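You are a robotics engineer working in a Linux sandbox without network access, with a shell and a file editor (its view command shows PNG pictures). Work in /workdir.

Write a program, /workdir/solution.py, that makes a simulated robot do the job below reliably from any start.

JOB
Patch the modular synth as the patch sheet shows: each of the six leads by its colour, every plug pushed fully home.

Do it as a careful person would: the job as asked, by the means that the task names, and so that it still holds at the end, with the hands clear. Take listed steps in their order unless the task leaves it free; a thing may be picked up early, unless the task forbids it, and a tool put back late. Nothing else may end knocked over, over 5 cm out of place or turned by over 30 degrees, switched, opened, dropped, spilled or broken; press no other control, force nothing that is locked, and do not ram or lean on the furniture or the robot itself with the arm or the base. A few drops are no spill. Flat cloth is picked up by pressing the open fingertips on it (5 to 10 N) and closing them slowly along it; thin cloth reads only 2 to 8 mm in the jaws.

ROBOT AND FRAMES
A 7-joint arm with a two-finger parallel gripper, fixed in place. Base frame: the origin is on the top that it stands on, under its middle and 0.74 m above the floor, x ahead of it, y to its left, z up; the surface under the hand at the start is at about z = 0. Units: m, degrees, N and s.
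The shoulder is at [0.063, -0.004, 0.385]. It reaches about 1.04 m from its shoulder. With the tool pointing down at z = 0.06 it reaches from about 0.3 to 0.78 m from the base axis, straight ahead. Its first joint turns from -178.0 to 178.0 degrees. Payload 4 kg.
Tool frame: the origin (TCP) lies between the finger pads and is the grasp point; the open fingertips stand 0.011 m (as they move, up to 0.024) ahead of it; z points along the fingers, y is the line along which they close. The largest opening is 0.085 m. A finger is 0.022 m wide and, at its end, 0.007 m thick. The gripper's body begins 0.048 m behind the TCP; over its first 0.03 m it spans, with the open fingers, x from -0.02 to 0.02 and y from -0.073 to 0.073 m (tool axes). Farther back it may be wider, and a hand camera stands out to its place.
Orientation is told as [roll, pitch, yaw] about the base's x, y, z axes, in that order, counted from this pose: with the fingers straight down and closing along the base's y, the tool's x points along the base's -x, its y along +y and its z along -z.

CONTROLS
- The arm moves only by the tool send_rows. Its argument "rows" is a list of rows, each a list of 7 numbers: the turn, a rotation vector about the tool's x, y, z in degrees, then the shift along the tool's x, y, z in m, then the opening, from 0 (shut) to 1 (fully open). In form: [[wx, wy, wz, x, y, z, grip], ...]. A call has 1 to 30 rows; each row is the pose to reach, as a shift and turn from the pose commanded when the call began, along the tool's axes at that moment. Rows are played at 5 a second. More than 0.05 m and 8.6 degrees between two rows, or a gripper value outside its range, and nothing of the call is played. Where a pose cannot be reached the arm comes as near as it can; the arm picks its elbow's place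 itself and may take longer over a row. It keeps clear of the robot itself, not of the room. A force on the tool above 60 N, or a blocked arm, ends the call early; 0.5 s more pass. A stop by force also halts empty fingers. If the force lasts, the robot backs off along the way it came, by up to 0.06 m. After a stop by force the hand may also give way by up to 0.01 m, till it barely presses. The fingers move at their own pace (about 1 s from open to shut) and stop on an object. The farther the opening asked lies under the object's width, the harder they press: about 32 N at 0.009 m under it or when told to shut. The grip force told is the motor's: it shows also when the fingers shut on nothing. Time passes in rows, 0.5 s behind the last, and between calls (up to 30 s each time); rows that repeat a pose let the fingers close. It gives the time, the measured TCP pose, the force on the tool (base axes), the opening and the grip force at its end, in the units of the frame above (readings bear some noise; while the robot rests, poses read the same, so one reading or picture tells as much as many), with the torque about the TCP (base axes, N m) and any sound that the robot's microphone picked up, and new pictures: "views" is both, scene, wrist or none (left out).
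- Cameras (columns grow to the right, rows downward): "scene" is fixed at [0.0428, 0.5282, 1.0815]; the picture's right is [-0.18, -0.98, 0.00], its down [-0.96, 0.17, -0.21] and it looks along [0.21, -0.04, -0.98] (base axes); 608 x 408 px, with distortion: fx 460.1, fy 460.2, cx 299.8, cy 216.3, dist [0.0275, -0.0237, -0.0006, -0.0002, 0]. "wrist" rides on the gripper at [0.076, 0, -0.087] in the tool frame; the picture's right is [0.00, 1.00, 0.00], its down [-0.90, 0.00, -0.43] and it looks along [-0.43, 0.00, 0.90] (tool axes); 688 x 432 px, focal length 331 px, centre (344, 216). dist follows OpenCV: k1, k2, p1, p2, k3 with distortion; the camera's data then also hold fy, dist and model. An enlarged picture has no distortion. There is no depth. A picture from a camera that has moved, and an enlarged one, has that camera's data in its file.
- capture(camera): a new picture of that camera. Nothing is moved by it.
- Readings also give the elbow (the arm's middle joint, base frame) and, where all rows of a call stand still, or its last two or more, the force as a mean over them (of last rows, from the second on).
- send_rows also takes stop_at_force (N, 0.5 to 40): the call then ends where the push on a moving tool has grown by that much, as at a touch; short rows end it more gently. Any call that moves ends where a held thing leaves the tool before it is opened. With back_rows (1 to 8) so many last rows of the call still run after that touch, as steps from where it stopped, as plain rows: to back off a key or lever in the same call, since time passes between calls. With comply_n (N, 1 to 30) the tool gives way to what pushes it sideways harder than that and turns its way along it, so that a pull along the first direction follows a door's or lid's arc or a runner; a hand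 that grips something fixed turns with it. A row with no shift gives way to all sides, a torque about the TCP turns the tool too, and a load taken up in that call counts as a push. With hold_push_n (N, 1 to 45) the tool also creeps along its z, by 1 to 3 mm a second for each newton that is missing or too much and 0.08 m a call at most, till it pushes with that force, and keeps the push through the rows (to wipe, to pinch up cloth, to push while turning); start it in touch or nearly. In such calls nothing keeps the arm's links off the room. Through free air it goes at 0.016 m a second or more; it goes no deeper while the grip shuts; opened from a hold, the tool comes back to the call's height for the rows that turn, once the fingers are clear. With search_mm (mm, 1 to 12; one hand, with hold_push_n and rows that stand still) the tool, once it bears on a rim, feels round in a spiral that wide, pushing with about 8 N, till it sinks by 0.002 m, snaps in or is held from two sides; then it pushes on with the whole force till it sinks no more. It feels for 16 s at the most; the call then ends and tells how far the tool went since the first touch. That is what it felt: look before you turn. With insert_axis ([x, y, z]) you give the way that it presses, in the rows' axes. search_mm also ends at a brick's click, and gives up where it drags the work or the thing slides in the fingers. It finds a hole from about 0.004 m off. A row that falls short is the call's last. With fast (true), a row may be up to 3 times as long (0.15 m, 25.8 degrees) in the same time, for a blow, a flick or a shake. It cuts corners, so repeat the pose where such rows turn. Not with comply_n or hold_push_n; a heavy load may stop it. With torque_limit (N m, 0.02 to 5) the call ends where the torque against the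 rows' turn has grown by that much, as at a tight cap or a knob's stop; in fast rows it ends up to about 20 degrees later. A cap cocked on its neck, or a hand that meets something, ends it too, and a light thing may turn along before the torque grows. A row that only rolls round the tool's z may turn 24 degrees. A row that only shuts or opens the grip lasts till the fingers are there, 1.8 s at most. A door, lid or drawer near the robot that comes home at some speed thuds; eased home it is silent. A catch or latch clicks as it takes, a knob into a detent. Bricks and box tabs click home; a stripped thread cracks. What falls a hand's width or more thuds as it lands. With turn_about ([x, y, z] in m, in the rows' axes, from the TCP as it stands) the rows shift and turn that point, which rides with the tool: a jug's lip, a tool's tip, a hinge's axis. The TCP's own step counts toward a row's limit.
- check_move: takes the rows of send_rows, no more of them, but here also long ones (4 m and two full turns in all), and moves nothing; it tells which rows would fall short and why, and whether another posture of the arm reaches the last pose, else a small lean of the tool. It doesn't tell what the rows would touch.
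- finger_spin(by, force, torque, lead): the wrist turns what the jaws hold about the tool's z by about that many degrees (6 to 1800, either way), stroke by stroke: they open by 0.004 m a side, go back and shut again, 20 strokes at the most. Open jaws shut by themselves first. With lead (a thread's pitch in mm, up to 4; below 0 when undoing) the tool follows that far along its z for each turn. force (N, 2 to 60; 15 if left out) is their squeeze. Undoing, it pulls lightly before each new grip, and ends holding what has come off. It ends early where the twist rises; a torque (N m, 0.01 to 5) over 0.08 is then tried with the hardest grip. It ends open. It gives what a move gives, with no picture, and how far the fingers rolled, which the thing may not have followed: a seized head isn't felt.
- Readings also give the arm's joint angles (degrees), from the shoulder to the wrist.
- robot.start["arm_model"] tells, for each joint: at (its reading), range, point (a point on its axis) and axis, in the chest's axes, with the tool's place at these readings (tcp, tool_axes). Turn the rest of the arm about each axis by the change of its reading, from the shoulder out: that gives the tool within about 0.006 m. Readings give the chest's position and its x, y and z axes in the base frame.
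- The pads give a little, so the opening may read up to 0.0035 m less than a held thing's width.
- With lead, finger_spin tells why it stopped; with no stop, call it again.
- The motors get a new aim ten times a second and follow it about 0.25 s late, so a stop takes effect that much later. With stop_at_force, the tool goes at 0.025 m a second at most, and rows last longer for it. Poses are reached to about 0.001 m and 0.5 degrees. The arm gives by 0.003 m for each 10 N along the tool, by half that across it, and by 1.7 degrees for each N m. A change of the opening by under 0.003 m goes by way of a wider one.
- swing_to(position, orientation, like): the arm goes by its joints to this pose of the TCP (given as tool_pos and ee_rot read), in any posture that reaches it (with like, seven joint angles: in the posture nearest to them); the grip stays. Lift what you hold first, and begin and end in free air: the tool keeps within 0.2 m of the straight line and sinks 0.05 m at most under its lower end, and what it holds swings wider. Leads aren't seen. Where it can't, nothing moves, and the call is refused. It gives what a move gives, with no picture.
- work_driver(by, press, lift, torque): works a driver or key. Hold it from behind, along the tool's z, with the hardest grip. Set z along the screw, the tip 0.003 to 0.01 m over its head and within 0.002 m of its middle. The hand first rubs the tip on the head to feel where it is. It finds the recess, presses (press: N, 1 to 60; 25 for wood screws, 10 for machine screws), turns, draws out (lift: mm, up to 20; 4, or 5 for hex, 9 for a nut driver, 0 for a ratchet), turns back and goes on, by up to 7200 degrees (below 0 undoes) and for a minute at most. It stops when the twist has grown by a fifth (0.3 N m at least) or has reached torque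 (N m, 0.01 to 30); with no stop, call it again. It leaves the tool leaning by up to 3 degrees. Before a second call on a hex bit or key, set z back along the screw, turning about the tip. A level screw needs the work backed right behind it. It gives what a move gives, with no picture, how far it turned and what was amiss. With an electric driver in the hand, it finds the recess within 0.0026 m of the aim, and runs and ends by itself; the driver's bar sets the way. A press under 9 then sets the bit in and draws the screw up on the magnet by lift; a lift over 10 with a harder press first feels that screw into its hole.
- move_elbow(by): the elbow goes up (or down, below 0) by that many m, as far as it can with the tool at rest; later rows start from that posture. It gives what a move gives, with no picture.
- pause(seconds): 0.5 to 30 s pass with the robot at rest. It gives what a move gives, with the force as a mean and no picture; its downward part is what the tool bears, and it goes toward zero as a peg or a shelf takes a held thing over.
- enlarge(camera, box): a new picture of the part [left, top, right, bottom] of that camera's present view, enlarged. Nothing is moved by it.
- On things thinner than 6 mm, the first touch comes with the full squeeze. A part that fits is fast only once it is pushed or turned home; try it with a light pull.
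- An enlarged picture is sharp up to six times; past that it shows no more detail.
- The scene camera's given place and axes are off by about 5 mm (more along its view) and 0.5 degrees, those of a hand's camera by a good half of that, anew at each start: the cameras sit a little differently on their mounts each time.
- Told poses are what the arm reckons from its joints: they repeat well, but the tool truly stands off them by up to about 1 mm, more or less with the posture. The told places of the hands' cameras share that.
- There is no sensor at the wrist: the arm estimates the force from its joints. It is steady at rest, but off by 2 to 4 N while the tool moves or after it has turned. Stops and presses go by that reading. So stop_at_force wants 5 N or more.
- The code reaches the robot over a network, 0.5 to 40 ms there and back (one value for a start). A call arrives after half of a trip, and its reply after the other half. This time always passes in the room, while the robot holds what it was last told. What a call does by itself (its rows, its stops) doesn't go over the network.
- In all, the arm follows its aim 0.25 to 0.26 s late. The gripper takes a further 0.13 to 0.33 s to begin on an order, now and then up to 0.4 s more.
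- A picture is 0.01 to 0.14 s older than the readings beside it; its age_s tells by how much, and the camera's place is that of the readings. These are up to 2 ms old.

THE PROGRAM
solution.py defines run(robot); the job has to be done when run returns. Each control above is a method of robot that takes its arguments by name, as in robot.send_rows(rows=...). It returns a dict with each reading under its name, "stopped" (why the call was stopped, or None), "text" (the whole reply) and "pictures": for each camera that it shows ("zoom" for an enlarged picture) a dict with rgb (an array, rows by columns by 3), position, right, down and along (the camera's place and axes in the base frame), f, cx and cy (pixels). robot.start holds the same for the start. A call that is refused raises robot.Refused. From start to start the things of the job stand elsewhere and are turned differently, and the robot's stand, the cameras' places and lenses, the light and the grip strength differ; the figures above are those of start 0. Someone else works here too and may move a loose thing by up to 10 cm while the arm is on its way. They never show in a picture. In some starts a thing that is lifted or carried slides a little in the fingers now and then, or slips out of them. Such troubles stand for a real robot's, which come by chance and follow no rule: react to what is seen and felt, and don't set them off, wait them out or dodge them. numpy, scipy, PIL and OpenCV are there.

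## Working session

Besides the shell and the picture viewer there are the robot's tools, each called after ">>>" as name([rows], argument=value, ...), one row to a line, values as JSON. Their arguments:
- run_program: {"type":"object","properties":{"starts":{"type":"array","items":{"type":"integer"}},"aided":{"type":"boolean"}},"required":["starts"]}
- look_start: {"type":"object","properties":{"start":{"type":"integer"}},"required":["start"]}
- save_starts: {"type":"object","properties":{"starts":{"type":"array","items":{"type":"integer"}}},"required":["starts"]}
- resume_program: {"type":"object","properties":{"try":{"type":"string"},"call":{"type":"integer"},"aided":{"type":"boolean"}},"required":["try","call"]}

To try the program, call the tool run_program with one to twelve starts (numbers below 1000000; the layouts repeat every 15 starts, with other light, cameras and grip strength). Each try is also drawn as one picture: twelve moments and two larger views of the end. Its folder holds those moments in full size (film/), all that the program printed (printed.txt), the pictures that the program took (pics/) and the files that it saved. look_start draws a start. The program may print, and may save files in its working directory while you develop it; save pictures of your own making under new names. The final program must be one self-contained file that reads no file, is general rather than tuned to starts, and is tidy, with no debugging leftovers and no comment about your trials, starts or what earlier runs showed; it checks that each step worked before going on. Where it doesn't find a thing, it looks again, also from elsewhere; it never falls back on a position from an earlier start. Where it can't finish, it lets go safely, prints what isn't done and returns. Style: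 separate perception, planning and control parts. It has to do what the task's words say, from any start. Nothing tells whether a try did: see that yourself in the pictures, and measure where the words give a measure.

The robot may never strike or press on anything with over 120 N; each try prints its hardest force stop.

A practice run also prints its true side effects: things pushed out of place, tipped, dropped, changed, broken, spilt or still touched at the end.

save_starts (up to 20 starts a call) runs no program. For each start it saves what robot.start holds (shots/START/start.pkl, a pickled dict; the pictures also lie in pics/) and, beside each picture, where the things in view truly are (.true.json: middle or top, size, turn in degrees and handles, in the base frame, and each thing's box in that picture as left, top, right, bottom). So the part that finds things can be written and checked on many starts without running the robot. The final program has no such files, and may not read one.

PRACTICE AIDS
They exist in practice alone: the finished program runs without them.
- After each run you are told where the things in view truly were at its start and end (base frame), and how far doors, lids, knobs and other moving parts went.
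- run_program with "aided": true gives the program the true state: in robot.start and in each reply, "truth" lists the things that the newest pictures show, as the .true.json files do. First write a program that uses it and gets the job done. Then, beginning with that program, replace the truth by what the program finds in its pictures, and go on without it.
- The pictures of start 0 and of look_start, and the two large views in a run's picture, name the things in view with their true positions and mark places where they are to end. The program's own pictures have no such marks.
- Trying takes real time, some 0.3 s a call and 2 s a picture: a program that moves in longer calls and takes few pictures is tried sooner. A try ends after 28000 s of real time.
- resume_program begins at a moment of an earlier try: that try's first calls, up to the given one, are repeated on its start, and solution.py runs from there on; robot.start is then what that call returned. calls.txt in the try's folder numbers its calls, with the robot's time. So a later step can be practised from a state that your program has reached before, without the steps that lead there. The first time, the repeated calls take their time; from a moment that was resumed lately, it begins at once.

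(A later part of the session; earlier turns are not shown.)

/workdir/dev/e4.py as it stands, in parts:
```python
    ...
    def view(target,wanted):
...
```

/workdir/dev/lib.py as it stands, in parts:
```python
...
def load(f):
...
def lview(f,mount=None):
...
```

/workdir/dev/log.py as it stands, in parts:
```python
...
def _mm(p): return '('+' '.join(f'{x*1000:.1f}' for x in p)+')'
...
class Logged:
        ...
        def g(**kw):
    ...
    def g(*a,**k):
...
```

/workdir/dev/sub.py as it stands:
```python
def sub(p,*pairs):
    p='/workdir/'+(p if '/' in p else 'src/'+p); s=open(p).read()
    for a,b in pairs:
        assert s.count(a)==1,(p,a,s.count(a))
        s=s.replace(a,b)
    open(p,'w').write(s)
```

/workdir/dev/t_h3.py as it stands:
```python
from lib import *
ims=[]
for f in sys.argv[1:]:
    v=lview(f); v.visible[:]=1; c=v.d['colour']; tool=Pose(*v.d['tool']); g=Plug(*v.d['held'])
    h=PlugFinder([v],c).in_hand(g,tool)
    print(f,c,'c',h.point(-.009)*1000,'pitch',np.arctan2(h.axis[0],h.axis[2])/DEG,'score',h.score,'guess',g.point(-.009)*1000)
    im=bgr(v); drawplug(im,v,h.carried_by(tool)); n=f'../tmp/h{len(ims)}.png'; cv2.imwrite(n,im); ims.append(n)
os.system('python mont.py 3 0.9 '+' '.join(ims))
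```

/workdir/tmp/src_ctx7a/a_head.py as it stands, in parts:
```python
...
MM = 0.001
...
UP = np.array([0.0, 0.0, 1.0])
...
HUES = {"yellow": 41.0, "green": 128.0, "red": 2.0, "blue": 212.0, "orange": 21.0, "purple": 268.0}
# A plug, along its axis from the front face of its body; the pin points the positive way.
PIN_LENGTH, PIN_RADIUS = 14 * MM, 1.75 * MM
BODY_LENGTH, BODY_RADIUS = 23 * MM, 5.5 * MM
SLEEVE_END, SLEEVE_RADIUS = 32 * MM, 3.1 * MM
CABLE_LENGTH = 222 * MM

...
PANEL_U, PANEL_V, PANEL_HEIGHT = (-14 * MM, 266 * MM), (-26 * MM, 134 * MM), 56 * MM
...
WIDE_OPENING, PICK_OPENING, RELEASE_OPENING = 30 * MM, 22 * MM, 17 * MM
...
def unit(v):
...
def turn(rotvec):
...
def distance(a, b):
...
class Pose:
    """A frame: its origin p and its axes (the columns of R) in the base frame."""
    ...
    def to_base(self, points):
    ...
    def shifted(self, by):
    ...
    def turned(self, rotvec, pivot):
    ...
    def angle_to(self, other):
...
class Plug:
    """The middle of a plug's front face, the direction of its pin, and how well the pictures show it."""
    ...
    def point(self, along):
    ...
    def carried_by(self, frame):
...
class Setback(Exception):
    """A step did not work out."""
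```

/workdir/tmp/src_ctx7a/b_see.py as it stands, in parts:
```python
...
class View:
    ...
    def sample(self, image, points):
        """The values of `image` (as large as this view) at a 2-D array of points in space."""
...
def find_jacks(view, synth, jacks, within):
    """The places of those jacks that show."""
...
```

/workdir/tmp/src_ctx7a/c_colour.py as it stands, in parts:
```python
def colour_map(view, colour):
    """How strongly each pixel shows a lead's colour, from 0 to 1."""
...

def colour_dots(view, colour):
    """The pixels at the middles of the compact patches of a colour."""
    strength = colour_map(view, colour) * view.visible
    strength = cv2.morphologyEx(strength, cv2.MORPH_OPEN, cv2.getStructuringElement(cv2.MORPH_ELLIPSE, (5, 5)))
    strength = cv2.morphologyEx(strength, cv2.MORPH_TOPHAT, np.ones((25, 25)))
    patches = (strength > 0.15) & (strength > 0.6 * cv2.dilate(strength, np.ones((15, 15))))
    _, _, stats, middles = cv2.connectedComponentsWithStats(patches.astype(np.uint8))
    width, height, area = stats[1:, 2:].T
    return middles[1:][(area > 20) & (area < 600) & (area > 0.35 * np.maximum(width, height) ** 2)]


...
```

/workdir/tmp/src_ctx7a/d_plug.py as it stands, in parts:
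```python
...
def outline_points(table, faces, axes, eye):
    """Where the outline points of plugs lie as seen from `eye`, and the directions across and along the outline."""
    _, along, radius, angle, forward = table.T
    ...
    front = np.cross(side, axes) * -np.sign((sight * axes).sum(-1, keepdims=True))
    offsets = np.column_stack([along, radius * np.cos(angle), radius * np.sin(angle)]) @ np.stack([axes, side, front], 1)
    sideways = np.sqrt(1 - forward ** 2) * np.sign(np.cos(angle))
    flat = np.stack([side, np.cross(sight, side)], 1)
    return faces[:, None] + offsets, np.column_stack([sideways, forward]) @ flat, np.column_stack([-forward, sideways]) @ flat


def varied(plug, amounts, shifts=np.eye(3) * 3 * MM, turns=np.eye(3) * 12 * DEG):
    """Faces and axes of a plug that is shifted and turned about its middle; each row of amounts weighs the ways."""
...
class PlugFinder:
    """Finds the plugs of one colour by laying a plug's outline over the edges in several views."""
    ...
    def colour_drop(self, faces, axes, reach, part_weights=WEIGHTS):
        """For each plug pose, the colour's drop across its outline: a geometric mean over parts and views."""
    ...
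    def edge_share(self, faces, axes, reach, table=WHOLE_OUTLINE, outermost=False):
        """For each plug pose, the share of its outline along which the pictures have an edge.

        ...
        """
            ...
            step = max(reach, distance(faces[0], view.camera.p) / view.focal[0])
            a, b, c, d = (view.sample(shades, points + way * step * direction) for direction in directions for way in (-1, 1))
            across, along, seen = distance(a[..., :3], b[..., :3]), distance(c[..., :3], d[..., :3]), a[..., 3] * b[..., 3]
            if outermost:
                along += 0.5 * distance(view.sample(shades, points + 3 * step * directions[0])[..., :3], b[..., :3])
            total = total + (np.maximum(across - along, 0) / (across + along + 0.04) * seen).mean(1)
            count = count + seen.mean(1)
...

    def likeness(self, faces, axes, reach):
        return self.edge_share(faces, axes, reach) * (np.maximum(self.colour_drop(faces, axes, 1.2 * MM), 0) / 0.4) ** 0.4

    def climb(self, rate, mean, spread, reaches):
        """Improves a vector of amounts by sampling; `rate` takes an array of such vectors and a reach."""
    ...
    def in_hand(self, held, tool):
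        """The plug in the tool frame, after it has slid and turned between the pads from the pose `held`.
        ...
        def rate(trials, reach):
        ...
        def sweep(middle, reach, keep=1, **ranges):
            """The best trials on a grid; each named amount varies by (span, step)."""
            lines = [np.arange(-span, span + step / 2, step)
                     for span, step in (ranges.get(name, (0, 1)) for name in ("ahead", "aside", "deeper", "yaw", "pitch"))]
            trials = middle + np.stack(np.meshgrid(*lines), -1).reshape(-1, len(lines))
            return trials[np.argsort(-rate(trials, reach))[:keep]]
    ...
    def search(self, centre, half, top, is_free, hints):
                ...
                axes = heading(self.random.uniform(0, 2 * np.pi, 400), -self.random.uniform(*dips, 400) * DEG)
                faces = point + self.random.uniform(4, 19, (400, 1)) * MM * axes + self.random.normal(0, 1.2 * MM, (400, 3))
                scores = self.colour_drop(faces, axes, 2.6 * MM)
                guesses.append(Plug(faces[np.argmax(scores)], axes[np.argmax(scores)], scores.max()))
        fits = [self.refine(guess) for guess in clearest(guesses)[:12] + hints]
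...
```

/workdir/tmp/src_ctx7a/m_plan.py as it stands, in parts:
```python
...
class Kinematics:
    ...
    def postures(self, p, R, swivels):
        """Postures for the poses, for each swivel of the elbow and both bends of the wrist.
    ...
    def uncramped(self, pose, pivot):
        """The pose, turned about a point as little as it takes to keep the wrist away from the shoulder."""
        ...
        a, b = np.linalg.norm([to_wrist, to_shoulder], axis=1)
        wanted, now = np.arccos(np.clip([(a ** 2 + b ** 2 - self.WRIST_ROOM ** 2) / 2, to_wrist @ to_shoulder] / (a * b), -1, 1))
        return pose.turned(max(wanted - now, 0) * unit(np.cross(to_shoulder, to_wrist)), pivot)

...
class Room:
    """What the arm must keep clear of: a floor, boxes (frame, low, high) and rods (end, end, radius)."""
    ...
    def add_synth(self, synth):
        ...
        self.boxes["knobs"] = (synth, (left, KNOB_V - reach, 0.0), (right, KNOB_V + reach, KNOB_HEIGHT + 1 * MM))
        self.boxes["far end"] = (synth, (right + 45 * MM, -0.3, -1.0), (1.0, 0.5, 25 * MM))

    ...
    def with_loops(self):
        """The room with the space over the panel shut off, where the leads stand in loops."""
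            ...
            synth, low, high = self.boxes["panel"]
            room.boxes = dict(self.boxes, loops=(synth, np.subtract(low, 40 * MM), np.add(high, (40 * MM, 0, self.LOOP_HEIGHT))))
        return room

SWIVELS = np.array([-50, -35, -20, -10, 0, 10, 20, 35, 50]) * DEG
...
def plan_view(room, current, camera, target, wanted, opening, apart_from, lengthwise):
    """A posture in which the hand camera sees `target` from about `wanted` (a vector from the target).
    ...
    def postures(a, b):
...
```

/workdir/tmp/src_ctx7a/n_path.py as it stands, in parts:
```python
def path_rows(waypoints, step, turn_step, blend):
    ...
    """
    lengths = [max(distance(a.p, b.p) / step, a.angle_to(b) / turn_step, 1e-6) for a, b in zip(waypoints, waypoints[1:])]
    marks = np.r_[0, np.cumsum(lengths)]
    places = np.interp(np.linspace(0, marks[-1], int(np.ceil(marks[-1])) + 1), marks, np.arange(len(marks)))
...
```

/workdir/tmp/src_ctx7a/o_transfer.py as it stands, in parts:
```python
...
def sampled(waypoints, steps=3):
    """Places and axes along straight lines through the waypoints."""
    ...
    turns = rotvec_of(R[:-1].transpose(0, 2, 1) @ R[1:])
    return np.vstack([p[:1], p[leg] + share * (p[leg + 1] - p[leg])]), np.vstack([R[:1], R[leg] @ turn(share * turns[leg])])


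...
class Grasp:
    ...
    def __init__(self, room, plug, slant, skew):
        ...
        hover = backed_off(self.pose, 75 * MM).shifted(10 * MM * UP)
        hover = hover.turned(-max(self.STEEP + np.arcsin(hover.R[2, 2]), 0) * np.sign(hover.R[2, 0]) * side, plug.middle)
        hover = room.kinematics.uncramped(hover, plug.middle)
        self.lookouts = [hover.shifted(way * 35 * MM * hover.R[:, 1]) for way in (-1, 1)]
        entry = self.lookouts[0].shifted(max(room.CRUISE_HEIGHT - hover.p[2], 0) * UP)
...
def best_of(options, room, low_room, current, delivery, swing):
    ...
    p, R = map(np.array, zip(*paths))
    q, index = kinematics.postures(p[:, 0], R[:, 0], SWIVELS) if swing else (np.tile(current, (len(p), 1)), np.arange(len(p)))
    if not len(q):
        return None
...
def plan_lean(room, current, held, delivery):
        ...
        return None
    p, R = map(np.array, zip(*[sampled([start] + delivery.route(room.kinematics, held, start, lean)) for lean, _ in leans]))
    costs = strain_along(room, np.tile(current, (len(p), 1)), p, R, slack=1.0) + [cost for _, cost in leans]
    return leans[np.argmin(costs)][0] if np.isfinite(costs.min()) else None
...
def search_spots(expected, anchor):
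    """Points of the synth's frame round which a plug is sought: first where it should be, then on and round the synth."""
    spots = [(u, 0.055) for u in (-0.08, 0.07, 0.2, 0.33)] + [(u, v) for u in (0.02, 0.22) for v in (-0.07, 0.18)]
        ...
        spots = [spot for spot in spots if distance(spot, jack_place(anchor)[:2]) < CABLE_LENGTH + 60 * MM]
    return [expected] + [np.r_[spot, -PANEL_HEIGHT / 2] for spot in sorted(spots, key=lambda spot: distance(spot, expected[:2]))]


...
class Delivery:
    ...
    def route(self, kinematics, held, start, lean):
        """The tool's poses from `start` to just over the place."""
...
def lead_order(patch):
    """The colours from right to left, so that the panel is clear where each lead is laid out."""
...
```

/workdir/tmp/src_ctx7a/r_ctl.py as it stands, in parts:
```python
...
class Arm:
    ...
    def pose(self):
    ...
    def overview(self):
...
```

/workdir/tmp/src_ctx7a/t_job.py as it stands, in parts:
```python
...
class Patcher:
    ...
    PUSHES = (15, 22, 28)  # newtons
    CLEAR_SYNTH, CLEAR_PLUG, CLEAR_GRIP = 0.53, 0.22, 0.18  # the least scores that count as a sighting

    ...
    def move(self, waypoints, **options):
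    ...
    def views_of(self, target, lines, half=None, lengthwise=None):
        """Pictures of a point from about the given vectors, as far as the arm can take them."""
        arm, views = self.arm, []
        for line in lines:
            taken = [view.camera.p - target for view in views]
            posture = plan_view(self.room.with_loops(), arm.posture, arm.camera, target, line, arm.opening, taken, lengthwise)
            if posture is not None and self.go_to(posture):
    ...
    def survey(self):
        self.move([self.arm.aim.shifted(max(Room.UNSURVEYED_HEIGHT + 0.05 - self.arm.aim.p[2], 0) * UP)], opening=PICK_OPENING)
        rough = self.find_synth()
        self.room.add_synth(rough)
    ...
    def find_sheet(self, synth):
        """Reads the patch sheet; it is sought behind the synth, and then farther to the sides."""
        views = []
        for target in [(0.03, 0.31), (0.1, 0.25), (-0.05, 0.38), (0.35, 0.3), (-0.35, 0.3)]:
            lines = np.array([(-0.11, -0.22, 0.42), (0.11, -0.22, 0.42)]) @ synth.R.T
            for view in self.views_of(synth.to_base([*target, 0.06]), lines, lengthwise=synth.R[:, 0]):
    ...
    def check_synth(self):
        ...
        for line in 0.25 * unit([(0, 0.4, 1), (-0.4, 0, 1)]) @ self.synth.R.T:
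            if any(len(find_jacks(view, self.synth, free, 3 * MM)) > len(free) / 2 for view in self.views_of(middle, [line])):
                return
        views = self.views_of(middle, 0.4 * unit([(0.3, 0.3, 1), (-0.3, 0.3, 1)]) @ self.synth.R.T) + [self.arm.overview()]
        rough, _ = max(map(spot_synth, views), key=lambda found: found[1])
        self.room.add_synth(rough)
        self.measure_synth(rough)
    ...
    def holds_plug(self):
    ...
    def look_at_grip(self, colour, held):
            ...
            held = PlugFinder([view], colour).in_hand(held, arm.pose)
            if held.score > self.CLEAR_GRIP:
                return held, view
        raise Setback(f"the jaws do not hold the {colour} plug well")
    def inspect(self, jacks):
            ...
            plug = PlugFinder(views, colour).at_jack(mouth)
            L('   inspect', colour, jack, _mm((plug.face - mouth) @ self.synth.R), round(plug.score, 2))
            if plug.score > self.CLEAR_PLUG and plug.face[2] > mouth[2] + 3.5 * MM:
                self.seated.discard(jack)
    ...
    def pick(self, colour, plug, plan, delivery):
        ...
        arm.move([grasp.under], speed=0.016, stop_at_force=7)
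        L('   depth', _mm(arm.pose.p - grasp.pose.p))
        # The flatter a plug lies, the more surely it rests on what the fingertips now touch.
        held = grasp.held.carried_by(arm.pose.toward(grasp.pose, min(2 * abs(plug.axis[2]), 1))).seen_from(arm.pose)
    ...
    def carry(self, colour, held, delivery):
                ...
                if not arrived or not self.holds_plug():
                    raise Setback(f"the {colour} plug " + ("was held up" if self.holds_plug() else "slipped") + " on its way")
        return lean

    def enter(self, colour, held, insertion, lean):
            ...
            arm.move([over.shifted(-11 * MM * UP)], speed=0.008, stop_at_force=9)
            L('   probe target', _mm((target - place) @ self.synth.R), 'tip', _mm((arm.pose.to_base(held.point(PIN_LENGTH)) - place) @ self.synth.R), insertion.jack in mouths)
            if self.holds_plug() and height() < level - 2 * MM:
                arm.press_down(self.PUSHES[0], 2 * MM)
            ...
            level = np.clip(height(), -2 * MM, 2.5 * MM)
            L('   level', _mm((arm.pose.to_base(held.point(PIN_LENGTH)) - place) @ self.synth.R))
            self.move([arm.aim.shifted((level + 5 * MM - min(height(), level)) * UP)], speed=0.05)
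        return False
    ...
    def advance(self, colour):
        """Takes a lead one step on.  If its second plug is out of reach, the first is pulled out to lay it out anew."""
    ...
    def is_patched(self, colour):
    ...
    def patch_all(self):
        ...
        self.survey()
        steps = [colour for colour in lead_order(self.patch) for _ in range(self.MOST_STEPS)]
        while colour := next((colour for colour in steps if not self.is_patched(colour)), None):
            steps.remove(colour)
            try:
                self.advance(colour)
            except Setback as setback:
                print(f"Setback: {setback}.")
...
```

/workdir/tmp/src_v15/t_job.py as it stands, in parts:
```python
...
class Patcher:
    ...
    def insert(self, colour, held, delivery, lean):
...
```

View /workdir/tmp/m.png

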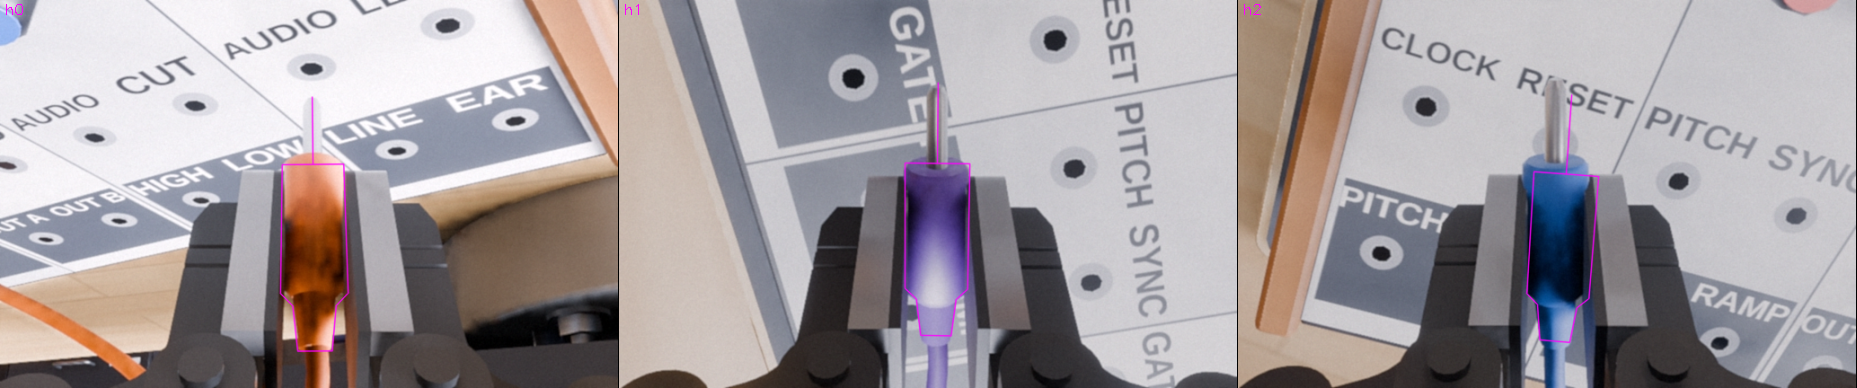

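```bash
cd /workdir/dev && nproc && for r in $(ls ../runs | grep -E "^(016|017|018|019|023|024|026|027)_"); do echo -n "$r: "; grep -o "look_at_grip [a-z]* -> \[Held.* s[0-9.]*" ../runs/$r/log.txt | sed 's/.* s//' | sort -n | head -4 | tr '\n' ' '; grep -c "look_at_grip SETBACK" ../runs/$r/log.txt; done
cat > t_h4.py <<'E'
from lib import *
from multiprocessing import Pool
cv2.setNumThreads(1)
def one(f):
    d=pickle.load(open(f,'rb'))
    if 'look_at_grip' not in d['stack'] or d.get('held') is None: return None
    v=lview(f); c=v.d['colour']; tool=Pose(*v.d['tool']); g=Plug(*v.d['held']).carried_by(tool)
    pts=g.point(-np.linspace(0,BODY_LENGTH,24))[None]
    s={k:float(v.sample(colour_map(v,k),pts).mean()) for k in HUES}
    o=max((k for k in HUES if k!=c),key=s.get)
    return s[c],s[o],c,o,f
fs=[f for r in ('016','017','018','019','023','024','026','027') for f in sorted(glob.glob(f'../runs/{r}_*/v*.pkl'))]
R=[r for r in Pool(4).map(one,fs,20) if r]
print(len(R))
for r in sorted(R,key=lambda r:r[0]-r[1])[:15]: print('%.2f %.2f'%r[:2],*r[2:])
print()
for r in sorted(R,key=lambda r:r[0])[:8]: print('%.2f %.2f'%r[:2],*r[2:])
E
time python t_h4.py
```

```text
2
016_start1: 0.27 0.28 0.29 0.29 0
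016_start6: 0.27 0.30 0.31 0.31 0
017_start11: 0.29 0.29 0.29 0.30 0
017_start12: 0.26 0.28 0.29 0.29 0
017_start14: 0.22 0.26 0.27 0.29 2
017_start3: 0.23 0.28 0.28 0.28 0
017_start5: 0.25 0.28 0.30 0.31 0
017_start9: 0.26 0.28 0.28 0.29 0
018_start107: 0.26 0.27 0.28 0.30 0
018_start109: 0.29 0.29 0.29 0.34 0
018_start112: 0.24 0.24 0.26 0.26 1
018_start113: 0.29 0.30 0.32 0.32 0
018_start115: 0.25 0.28 0.28 0.28 0
018_start117: 0.22 0.23 0.23 0.24 0
018_start118: 0.22 0.25 0.26 0.27 0
018_start119: 0.21 0.27 0.27 0.28 0
019_start1204: 0.23 0.24 0.28 0.28 0
019_start208: 0.26 0.31 0.31 0.36 0
019_start212: 0.27 0.30 0.31 0.33 0
019_start213: 0.28 0.28 0.29 0.29 0
019_start2315: 0.24 0.24 0.25 0.27 0
019_start3426: 0.28 0.30 0.31 0.31 0
019_start4537: 0.22 0.29 0.33 0.33 0
019_start5648: 0.28 0.29 0.29 0.29 0
023_start208: 0.32 0.34 0.34 0.34 0
023_start213: 0.25 0.26 0.28 0.29 0
023_start2315: 0.29 0.29 0.31 0.31 0
023_start3426: 0.20 0.28 0.29 0.31 0
023_start6762: 0.25 0.26 0.26 0.28 0
023_start7870: 0.22 0.30 0.30 0.30 1
024_start300: 0.26 0.28 0.29 0.30 0
024_start301: 0.22 0.23 0.24 0.25 0
024_start305: 0.17 0.18 0.18 0.19 14
024_start309: 0.24 0.29 0.32 0.33 0
024_start311: 0.25 0.25 0.27 0.27 0
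024_start314: 0.24 0.26 0.27 0.28 0
026_start9005: 0.31 0.32 0.32 0.33 0
026_start9007: 0.26 0.29 0.29 0.31 0
026_start9010: 0.30 0.30 0.32 0.33 0
026_start9013: 0.28 0.30 0.31 0.32 0
026_start9104: 0.28 0.28 0.29 0.29 0
026_start9116: 0.30 0.32 0.32 0.32 0
027_start305: 0.23 0.30 0.30 0.30 0
027_start402: 0.24 0.25 0.27 0.28 0
027_start403: 0.19 0.21 0.21 0.23 3
027_start404: 0.27 0.28 0.30 0.31 1
027_start406: 0.27 0.28 0.28 0.30 0
027_start408: 0.18 0.26 0.28 0.28 2
1487
0.15 0.39 blue purple ../runs/024_start305/v1007.pkl
0.17 0.30 blue purple ../runs/024_start305/v1011.pkl
0.25 0.34 red orange ../runs/024_start305/v1325.pkl
0.38 0.41 blue yellow ../runs/024_start305/v898.pkl
0.10 0.08 purple red ../runs/016_start1/v093.pkl
0.10 0.07 purple red ../runs/019_start212/v097.pkl
0.37 0.34 blue orange ../runs/024_start305/v1000.pkl
0.39 0.35 blue yellow ../runs/024_start305/v903.pkl
0.13 0.04 purple red ../runs/026_start9013/v100.pkl
0.16 0.06 purple red ../runs/024_start311/v129.pkl
0.43 0.32 blue yellow ../runs/024_start305/v883.pkl
0.17 0.06 purple red ../runs/023_start213/v110.pkl
0.42 0.30 blue yellow ../runs/024_start305/v878.pkl
0.16 0.05 purple red ../runs/027_start402/v109.pkl
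0.44 0.32 blue yellow ../runs/024_start305/v868.pkl

0.10 0.07 purple red ../runs/019_start212/v097.pkl
0.10 0.08 purple red ../runs/016_start1/v093.pkl
0.13 0.04 purple red ../runs/026_start9013/v100.pkl
0.15 0.39 blue purple ../runs/024_start305/v1007.pkl
0.16 0.05 purple red ../runs/027_start402/v109.pkl
0.16 0.06 purple red ../runs/024_start311/v129.pkl
0.17 0.30 blue purple ../runs/024_start305/v1011.pkl
0.17 0.03 purple red ../runs/019_start5648/v092.pkl
real	0m56.623s
user	1m14.266s
sys	0m36.277s
```

```bash
cd /workdir/dev && F=""; for r in 017_start14 018_start112 023_start7870 024_start305 027_start408; do for n in $(grep -B4 "look_at_grip SETBACK" ../runs/$r/log.txt | grep -o "#[0-9]* enlarge" | tr -dc '0-9\n'); do F="$F ../runs/$r/v$(printf %03d $n).pkl"; done; done; echo $F; sed -i 's/mont.py 3 0.9/mont.py 4 0.6/' t_h3.py; python t_h3.py $F ../runs/019_start212/v097.pkl ../runs/024_start305/v1007.pkl ../runs/024_start305/v898.pkl
```

```text
../runs/018_start112/v067.pkl ../runs/024_start305/v1011.pkl ../runs/024_start305/v1259.pkl ../runs/024_start305/v2914.pkl ../runs/024_start305/v2962.pkl
../runs/018_start112/v067.pkl orange c [-1.1315 -0.731  30.8335] pitch 27.532445573978823 score 0.2072270711895609 guess [-2.7082  0.0002 27.2875]
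../runs/024_start305/v1011.pkl blue c [ 0.8477  1.1745 27.2865] pitch 24.816127613598535 score 0.1610174877110712 guess [ 1.0912  0.2046 27.583 ]
../runs/024_start305/v1259.pkl red c [-4.5667 -2.0184 19.2251] pitch 30.618611628245787 score 0.089820217124333 guess [-0.0146  0.357  26.6624]
../runs/024_start305/v2914.pkl red c [ 4.8817 -1.3542 21.8362] pitch 86.31865156517453 score 0.12904315282301387 guess [ 2.0779  0.0796 17.885 ]
../runs/024_start305/v2962.pkl red c [-3.4484 -1.2942 22.4072] pitch 60.55673668420046 score 0.09318811774400132 guess [-1.6953 -1.7094 29.1535]
../runs/019_start212/v097.pkl purple c [-2.3428  0.1637 27.3996] pitch 32.19699734964409 score 0.27271133173606893 guess [-1.8383  0.5294 27.8515]
../runs/024_start305/v1007.pkl blue c [ 1.0912  0.2046 27.583 ] pitch 24.922387122851646 score 0.18540515602029578 guess [ 1.0299  0.5475 26.5594]
../runs/024_start305/v898.pkl blue c [-0.1014  0.7193 24.5714] pitch 34.18417335584017 score 0.25920613476232446 guess [-0.0314  0.0974 23.9814]
```

View /workdir/tmp/m.png

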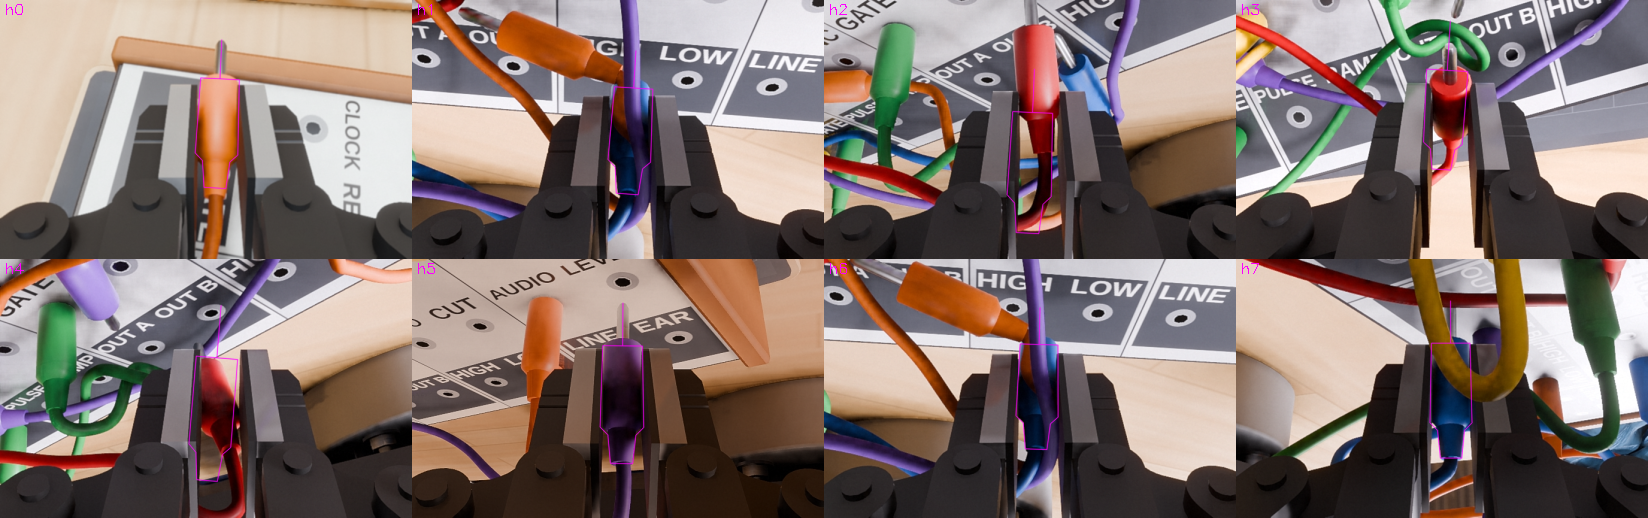

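```bash
cd /workdir/dev && cat > t_h5.py <<'E'
from lib import *
from multiprocessing import Pool
import random
cv2.setNumThreads(1)
def one(f):
    v=lview(f); v.visible[:]=1; c=v.d['colour']; tool=Pose(*v.d['tool']); g=Plug(*v.d['held'])
    o=random.choice([k for k in HUES if k!=c])
    return round(PlugFinder([v],o).in_hand(g,tool).score,2),c,o
fs=[f for f in sorted(glob.glob('../runs/027_start40[238]/v*.pkl')) if 'look_at_grip' in pickle.load(open(f,'rb'))['stack']][::2]
print(sorted(Pool(2).map(one,fs))[::-1])
E
time python t_h5.py
```

```text
[(0.26, 'red', 'orange'), (0.2, 'orange', 'red'), (0.19, 'orange', 'red'), (0.19, 'green', 'purple'), (0.18, 'purple', 'red'), (0.18, 'orange', 'red'), (0.17, 'purple', 'red'), (0.16, 'red', 'orange'), (0.16, 'green', 'yellow'), (0.16, 'blue', 'orange'), (0.15, 'red', 'green'), (0.15, 'purple', 'yellow'), (0.15, 'purple', 'blue'), (0.15, 'orange', 'yellow'), (0.15, 'orange', 'yellow'), (0.15, 'orange', 'red'), (0.15, 'green', 'red'), (0.15, 'blue', 'red'), (0.15, 'blue', 'purple'), (0.15, 'blue', 'purple'), (0.14, 'yellow', 'red'), (0.14, 'yellow', 'red'), (0.14, 'red', 'yellow'), (0.14, 'red', 'green'), (0.14, 'purple', 'red'), (0.14, 'purple', 'orange'), (0.14, 'orange', 'red'), (0.14, 'green', 'blue'), (0.14, 'blue', 'purple'), (0.13, 'red', 'yellow'), (0.13, 'purple', 'yellow'), (0.13, 'green', 'purple'), (0.13, 'green', 'purple'), (0.12, 'yellow', 'purple'), (0.12, 'yellow', 'purple'), (0.12, 'yellow', 'green'), (0.12, 'purple', 'yellow'), (0.12, 'green', 'yellow'), (0.12, 'blue', 'green'), (0.11, 'yellow', 'red'), (0.11, 'yellow', 'green'), (0.11, 'purple', 'red'), (0.11, 'purple', 'orange'), (0.11, 'orange', 'green'), (0.08, 'purple', 'yellow'), (0.07, 'purple', 'yellow'), (0.07, 'blue', 'yellow')]
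real	0m35.902s
user	1m1.458s
sys	0m8.731s
```

```bash
cd /workdir/dev && cat > /workdir/tmp/edit7.py <<'E'
import sys; sys.path.insert(0,'/workdir/dev')
from sub import sub
sub('c_colour.py',('''def colour_dots(view, colour):''','''def has_colour(view, plug, colour):
    """Tells whether a plug's body shows the colour, rather than that of another lead."""
    body = plug.point(-np.linspace(0, BODY_LENGTH, 24))[None]
    strengths = {name: view.sample(colour_map(view, name), body).mean() for name in HUES}
    return strengths[colour] > 0.5 * max(strengths.values())


def colour_dots(view, colour):'''))
sub('d_plug.py',
('''    offsets = np.column_stack([along, radius * np.cos(angle), radius * np.sin(angle)]) @ np.stack([axes, side, front], 1)
''','''    on_plug = np.column_stack([along, radius * np.cos(angle), radius * np.sin(angle)])
    points = faces[:, None] + on_plug @ np.stack([axes, side, front], 1)
'''),
('''    return faces[:, None] + offsets, np''','''    return points, np'''),
('''            a, b, c, d = (view.sample(shades, points + way * step * direction) for direction in directions for way in (-1, 1))
            across, along, seen = distance(a[..., :3], b[..., :3]), distance(c[..., :3], d[..., :3]), a[..., 3] * b[..., 3]
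            if outermost:
                along += 0.5 * distance(view.sample(shades, points + 3 * step * directions[0])[..., :3], b[..., :3])
''','''            inner, outer, behind, ahead = (view.sample(shades, points + way * step * direction)
                                           for direction in directions for way in (-1, 1))
            across, along = distance(inner[..., :3], outer[..., :3]), distance(behind[..., :3], ahead[..., :3])
            seen = inner[..., 3] * outer[..., 3]
            if outermost:
                along += 0.5 * distance(view.sample(shades, points + 3 * step * directions[0])[..., :3], outer[..., :3])
'''),
('''        return self.edge_share(faces, axes, reach) * (np.maximum(self.colour_drop(faces, axes, 1.2 * MM), 0) / 0.4) ** 0.4
''','''        colour = np.maximum(self.colour_drop(faces, axes, 1.2 * MM), 0)
        return self.edge_share(faces, axes, reach) * (colour / 0.4) ** 0.4
'''),
('''            lines = [np.arange(-span, span + step / 2, step)
                     for span, step in (ranges.get(name, (0, 1)) for name in ("ahead", "aside", "deeper", "yaw", "pitch"))]
''','''            ranges = [ranges.get(name, (0, 1)) for name in ("ahead", "aside", "deeper", "yaw", "pitch")]
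            lines = [np.arange(-span, span + step / 2, step) for span, step in ranges]
'''),
('''                faces = point + self.random.uniform(4, 19, (400, 1)) * MM * axes + self.random.normal(0, 1.2 * MM, (400, 3))
''','''                faces = point + self.random.uniform(4, 19, (400, 1)) * MM * axes
                faces += self.random.normal(0, 1.2 * MM, faces.shape)
'''))
sub('m_plan.py',
('''        wanted, now = np.arccos(np.clip([(a ** 2 + b ** 2 - self.WRIST_ROOM ** 2) / 2, to_wrist @ to_shoulder] / (a * b), -1, 1))
''','''        cosines = np.array([(a ** 2 + b ** 2 - self.WRIST_ROOM ** 2) / 2, to_wrist @ to_shoulder]) / (a * b)
        wanted, now = np.arccos(np.clip(cosines, -1, 1))
'''),
('''            room.boxes = dict(self.boxes, loops=(synth, np.subtract(low, 40 * MM), np.add(high, (40 * MM, 0, self.LOOP_HEIGHT))))
''','''            loops = (synth, np.subtract(low, 40 * MM), np.add(high, (40 * MM, 0, self.LOOP_HEIGHT)))
            room.boxes = dict(self.boxes, loops=loops)
'''),
('''self.boxes["far end"]''','''self.boxes["unseen side"]'''))
sub('n_path.py',
('''    lengths = [max(distance(a.p, b.p) / step, a.angle_to(b) / turn_step, 1e-6) for a, b in zip(waypoints, waypoints[1:])]
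''','''    legs = zip(waypoints, waypoints[1:])
    lengths = [max(distance(a.p, b.p) / step, a.angle_to(b) / turn_step, 1e-6) for a, b in legs]
'''))
sub('o_transfer.py',
('''    return np.vstack([p[:1], p[leg] + share * (p[leg + 1] - p[leg])]), np.vstack([R[:1], R[leg] @ turn(share * turns[leg])])
''','''    places, axes = p[leg] + share * (p[leg + 1] - p[leg]), R[leg] @ turn(share * turns[leg])
    return np.vstack([p[:1], places]), np.vstack([R[:1], axes])
'''),
('''        hover = hover.turned(-max(self.STEEP + np.arcsin(hover.R[2, 2]), 0) * np.sign(hover.R[2, 0]) * side, plug.middle)
        hover = room.kinematics.uncramped(hover, plug.middle)
''','''        steeper = -max(self.STEEP + np.arcsin(hover.R[2, 2]), 0) * np.sign(hover.R[2, 0]) * side
        hover = room.kinematics.uncramped(hover.turned(steeper, plug.middle), plug.middle)
'''),
('''    q, index = kinematics.postures(p[:, 0], R[:, 0], SWIVELS) if swing else (np.tile(current, (len(p), 1)), np.arange(len(p)))
''','''    if swing:
        q, index = kinematics.postures(p[:, 0], R[:, 0], SWIVELS)
    else:
        q, index = np.tile(current, (len(p), 1)), np.arange(len(p))
'''),
('''    p, R = map(np.array, zip(*[sampled([start] + delivery.route(room.kinematics, held, start, lean)) for lean, _ in leans]))
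''','''    paths = [sampled([start] + delivery.route(room.kinematics, held, start, lean)) for lean, _ in leans]
    p, R = map(np.array, zip(*paths))
'''),
('''    """Points of the synth's frame round which a plug is sought: first where it should be, then on and round the synth."""''',
 '''    """Where in the synth's frame a plug is sought: first where it should be, then on and round the synth."""'''),
('''    return [expected] + [np.r_[spot, -PANEL_HEIGHT / 2] for spot in sorted(spots, key=lambda spot: distance(spot, expected[:2]))]
''','''    spots.sort(key=lambda spot: distance(spot, expected[:2]))
    return [expected] + [np.r_[spot, -PANEL_HEIGHT / 2] for spot in spots]
'''))
sub('t_job.py',
('0.53, 0.22, 0.18  #','0.53, 0.22, 0.135  #'),
('''        arm, views = self.arm, []
''','''        arm, room, views = self.arm, self.room.with_loops(), []
'''),
('''plan_view(self.room.with_loops(), arm''','''plan_view(room, arm'''),
('''        self.move([self.arm.aim.shifted(max(Room.UNSURVEYED_HEIGHT + 0.05 - self.arm.aim.p[2], 0) * UP)], opening=PICK_OPENING)
''','''        lift = max(Room.UNSURVEYED_HEIGHT + 0.05 - self.arm.aim.p[2], 0)
        self.move([self.arm.aim.shifted(lift * UP)], opening=PICK_OPENING)
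'''),
('''        views = []
        for lines in [(0, 0, 1), (0, 0.7, 1), (-0.7, 0, 1)], [(0.5, 0.5, 1), (-0.5, 0.5, 1)], [(0.6, 0, 1), (0, -0.4, 1)]:
''','''        rounds = [(0, 0, 1), (0, 0.7, 1), (-0.7, 0, 1)], [(0.5, 0.5, 1), (-0.5, 0.5, 1)], [(0.6, 0, 1), (0, -0.4, 1)]
        views = []
        for lines in rounds:
'''),
('''            if any(len(find_jacks(view, self.synth, free, 3 * MM)) > len(free) / 2 for view in self.views_of(middle, [line])):
                return
        views = self.views_of(middle, 0.4 * unit([(0.3, 0.3, 1), (-0.3, 0.3, 1)]) @ self.synth.R.T) + [self.arm.overview()]
        rough, _ = max(map(spot_synth, views), key=lambda found: found[1])
''','''            for view in self.views_of(middle, [line]):
                if len(find_jacks(view, self.synth, free, 3 * MM)) > len(free) / 2:
                    return
        views = self.views_of(middle, 0.4 * unit([(0.3, 0.3, 1), (-0.3, 0.3, 1)]) @ self.synth.R.T)
        rough, _ = max(map(spot_synth, views + [self.arm.overview()]), key=lambda found: found[1])
'''),
('''                    raise Setback(f"the {colour} plug " + ("was held up" if self.holds_plug() else "slipped") + " on its way")
''','''                    mishap = "was held up" if self.holds_plug() else "slipped"
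                    raise Setback(f"the {colour} plug {mishap} on its way")
'''),
('''            if held.score > self.CLEAR_GRIP:
''','''            if held.score > self.CLEAR_GRIP and has_colour(view, held.carried_by(arm.pose), colour):
'''),
('''            L('   inspect', colour, jack, _mm((plug.face - mouth) @ self.synth.R), round(plug.score, 2))
''',''),
('''        L('   depth', _mm(arm.pose.p - grasp.pose.p))
''',''),
('''            L('   probe target', _mm((target - place) @ self.synth.R), 'tip', _mm((arm.pose.to_base(held.point(PIN_LENGTH)) - place) @ self.synth.R), insertion.jack in mouths)
''',''),
('''            L('   level', _mm((arm.pose.to_base(held.point(PIN_LENGTH)) - place) @ self.synth.R))
''',''),
('''        steps = [colour for colour in lead_order(self.patch) for _ in range(self.MOST_STEPS)]
        while colour := next((colour for colour in steps if not self.is_patched(colour)), None):
            steps.remove(colour)
            try:
                self.advance(colour)
''','''        steps_left = dict.fromkeys(lead_order(self.patch), self.MOST_STEPS)
        while waiting := [colour for colour, steps in steps_left.items() if steps and not self.is_patched(colour)]:
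            steps_left[waiting[0]] -= 1
            try:
                self.advance(waiting[0])
'''))
E
python /workdir/tmp/edit7.py && cd /workdir && cat src/[a-y]_*.py > tmp/final.py && awk 'length>120 {print FILENAME":"FNR": "length}' tmp/final.py; cat > dev/lint.py <<'E'
import ast,sys,re,builtins,collections
src=open(sys.argv[1]).read(); t=ast.parse(src)
loads=collections.Counter(); stores=collections.Counter()
for n in ast.walk(t):
    if isinstance(n,ast.Name): (loads if isinstance(n.ctx,ast.Load) else stores)[n.id]+=1
    elif isinstance(n,ast.Attribute): (loads if isinstance(n.ctx,ast.Load) else stores)[n.attr]+=1
    elif isinstance(n,(ast.FunctionDef,ast.ClassDef)): stores[n.name]+=1
    elif isinstance(n,ast.arg): stores[n.arg]+=1
    elif isinstance(n,ast.alias): stores[n.asname or n.name]+=1
    elif isinstance(n,ast.ExceptHandler) and n.name: stores[n.name]+=1
print('never read:',[k for k in stores if not loads[k]])
print('never set:',{n.id for n in ast.walk(t) if isinstance(n,ast.Name) and not stores[n.id] and not hasattr(builtins,n.id)})
for f in ast.walk(t):
    if isinstance(f,ast.FunctionDef):
        l={n.id for n in ast.walk(f) if isinstance(n,ast.Name) and isinstance(n.ctx,ast.Load)}
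        s={n.id for n in ast.walk(f) if isinstance(n,ast.Name) and isinstance(n.ctx,ast.Store)}|{a.arg for a in ast.walk(f) if isinstance(a,ast.arg)}
        if s-l-{'_','self'}: print('unused in',f.name,s-l-{'_','self'})
import symtable
g={s.get_name() for s in symtable.symtable(src,'x','exec').get_symbols() if s.is_assigned() or s.is_imported()}
def walk(tb):
    for s in tb.get_symbols():
        if s.is_global() and s.get_name() not in g and not hasattr(builtins,s.get_name()): print('undefined',tb.get_name(),s.get_name())
    for c in tb.get_children(): walk(c)
walk(symtable.symtable(src,'x','exec'))
L=src.split('\n')
for i,l in enumerate(L):
    if l!=l.rstrip(): print('trailing',i+1)
    if re.match(r'(def|class|@dataclass)',l) and not L[i-1].startswith('@') and not (L[i-1]==L[i-2]=='' and L[i-3]!=''): print('blank lines before',i+1,l)
print(len(L),'lines')
E
python dev/lint.py tmp/final.py; grep -n -i -E "start|trial|earlier|debug|truth|open\(|print\(" tmp/final.py
```

```text
never read: ['run', 'PIN_RADIUS', 'SLEEVE_RADIUS', '_']
never set: set()
unused in leans {'held', 'room'}
blank lines before 151 class View:
blank lines before 659 class Kinematics:
blank lines before 1262 class Arm:
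blank lines before 1365 class Patcher:
1748 lines
543:            trials = self.random.multivariate_normal(mean, spread, 160)
544:            best = trials[np.argsort(-rate(trials, reach))[:20]]
550:        amounts = self.climb(lambda trials, reach: measure(*varied(guess, trials), reach), np.zeros(6), spread, reaches)
573:        def plugs(trials):
574:            ahead, aside, deeper, yaw, pitch = (trials * units).T
578:        def rate(trials, reach):
579:            faces, axes = plugs(trials)
582:            oddness = np.log1p(((trials - usual) / spread) ** 2).sum(1)
586:            """The best trials on a grid; each named amount varies by (span, step)."""
589:            trials = middle + np.stack(np.meshgrid(*lines), -1).reshape(-1, len(lines))
590:            return trials[np.argsort(-rate(trials, reach))[:keep]]
593:        for trial in sweep(usual, 0.45 * MM, 3, ahead=(14, 0.7), aside=(2, 0.5), yaw=(18, 1.5)):
594:            trial = sweep(np.r_[trial[:-1], 45], 0.3 * MM, ahead=(9, 0.3), pitch=(45, 1))
595:            trial = sweep(trial, 0.3 * MM, ahead=(0.6, 0.3), aside=(3, 0.2), yaw=(8, 0.5))
596:            trial = sweep(trial, 0.25 * MM, ahead=(4.5, 0.3), deeper=(6, 1.5), pitch=(20, 1))
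597:            ends.append(self.climb(rate, trial[0], np.array([0.2, 0.2, 0.3, 0.5, 1]), [0.2 * MM] * 5))
664:    def __init__(self, start):
665:        model = start["arm_model"]
666:        chest = Pose(np.array(start["chest position"]), np.array(start["chest axes"]).T)
885:def plan_swing(room, start, goal, opening):
888:    ends = kinematics.forward(np.array([start, goal]))
890:    arm_margin = min(0.0, room.arm_gap(start[None])[0] - 1 * MM)
908:        detours.append([start + share * (goal - start) + lift for share in shares])
910:    for detour in detours + [[(start + goal) / 2 + offset] for offset in scatter]:
911:        route = [start, *detour, goal]
920:    Starts, stops and corners are smoothed by two running means over `blend` poses.
1100:    start = room.kinematics.pose_at(current)
1105:    paths = [sampled([start] + delivery.route(room.kinematics, held, start, lean)) for lean, _ in leans]
1158:    def route(self, kinematics, held, start, lean):
1159:        """The tool's poses from `start` to just over the place."""
1160:        plug, ending = held.carried_by(start), self.ending(held, lean)
1164:            lifted = start.shifted(lift * UP + slack)
1169:            lifted = Pose(start.p, start.R @ turn(-max(0, 0.75 * dip + np.arcsin(plug.axis[2])) * JAW_AXIS))
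1173:            back = 0.1 * plug.axis[2] ** 2 * start.R[:, 2] * [-1, -1, 0]
1174:            poses = [start.toward(lifted, 0.5).shifted(back), lifted, lifted.toward(high, 0.5), high, touch]
1269:        self.reading = robot.start
1274:        self.lens = View(robot.start["pictures"]["wrist"])
1375:        self.kinematics = Kinematics(robot.start)
1429:        views = [View(picture) for picture in self.robot.start["pictures"].values()]
1732:                print(f"Setback: {setback}.")
1744:        print(f"Stopped: {trouble}.")
1747:    print(f"Not patched: {', '.join(missing)}." if missing else "All six leads are patched.")
```

```bash
cd /workdir && python - <<'E'
import sys,re,glob; sys.path.insert(0,'dev')
from sub import sub
sub('a_head.py',('''PIN_LENGTH, PIN_RADIUS = 14 * MM, 1.75 * MM
BODY_LENGTH, BODY_RADIUS = 23 * MM, 5.5 * MM
SLEEVE_END, SLEEVE_RADIUS = 32 * MM, 3.1 * MM
''','''PIN_LENGTH, BODY_LENGTH, SLEEVE_END = 14 * MM, 23 * MM, 32 * MM
BODY_RADIUS = 5.5 * MM
'''))
p='src/d_plug.py'; s=open(p).read(); s=re.sub(r'\btrials\b','samples',s); s=re.sub(r'\btrial\b','sample',s); open(p,'w').write(s)
for p in glob.glob('src/*.py'):
    s=open(p).read(); s=re.sub(r'(-{20}\n)\n(class )',r'\1\n\n\2',s); open(p,'w').write(s)
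E
cat src/[a-y]_*.py > tmp/final.py; python dev/lint.py tmp/final.py; awk 'length>120 {print FNR": "length": "$0}' tmp/final.py; tail -c 200 tmp/final.py | cat -A | tail -3; ls runs/026_start9005 | grep -v -E "^v|^state"; ls runs/026_start9005/film runs/026_start9005/pics | head -40
```

```text
never read: ['run', '_']
never set: set()
unused in leans {'held', 'room'}
1751 lines
550: 122:         amounts = self.climb(lambda samples, reach: measure(*varied(guess, samples), reach), np.zeros(6), spread, reaches)
        patcher.let_go()$
    missing = [colour for colour in HUES if not patcher.is_patched(colour)]$
    print(f"Not patched: {', '.join(missing)}." if missing else "All six leads are patched.")$
calls.txt
film
film.png
log.txt
pics
printed.txt
solution.py
runs/026_start9005/film:
00_0s.png
01_30s.png
02_78s.png
03_101s.png
04_128s.png
05_166s.png
06_236s.png
07_295s.png
08_367s.png
09_453s.png
10_635s.png
11_732s.png

runs/026_start9005/pics:
000_scene.json
000_scene.png
000_wrist.json
000_wrist.png
005_wrist.json
005_wrist.png
008_wrist.json
008_wrist.png
012_wrist.json
012_wrist.png
015_wrist.json
015_wrist.png
019_wrist.json
019_wrist.png
024_wrist.json
024_wrist.png
028_wrist.json
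028_wrist.png
033_zoom.json
033_zoom.png
036_zoom.json
036_zoom.png
044_zoom.json
044_zoom.png
054_zoom.json
```

```bash
cd /workdir && python - <<'E'
import sys; sys.path.insert(0,'dev')
from sub import sub
sub('d_plug.py',('''        amounts = self.climb(lambda samples, reach: measure(*varied(guess, samples), reach), np.zeros(6), spread, reaches)
        faces, axes = varied(guess, amounts[None])
''','''        def rate(samples, reach):
            return measure(*varied(guess, samples), reach)

        faces, axes = varied(guess, self.climb(rate, np.zeros(6), spread, reaches)[None])
'''))
E
cat src/[a-y]_*.py > solution.py; python dev/lint.py solution.py; awk 'length>120' solution.py; python -c "import solution"; rm -rf __pycache__; md5sum solution.py; python -c "
print([(s,s%15) for s in (51000,51016,51032,51048,51064,51080,51096,51112,51128,51144,51160,51176)])"
```

```text
never read: ['run', '_']
never set: set()
unused in leans {'room', 'held'}
1753 lines
87e0b47975f2330839c245afae7edb80  solution.py
[(51000, 0), (51016, 1), (51032, 2), (51048, 3), (51064, 4), (51080, 5), (51096, 6), (51112, 7), (51128, 8), (51144, 9), (51160, 10), (51176, 11)]
```

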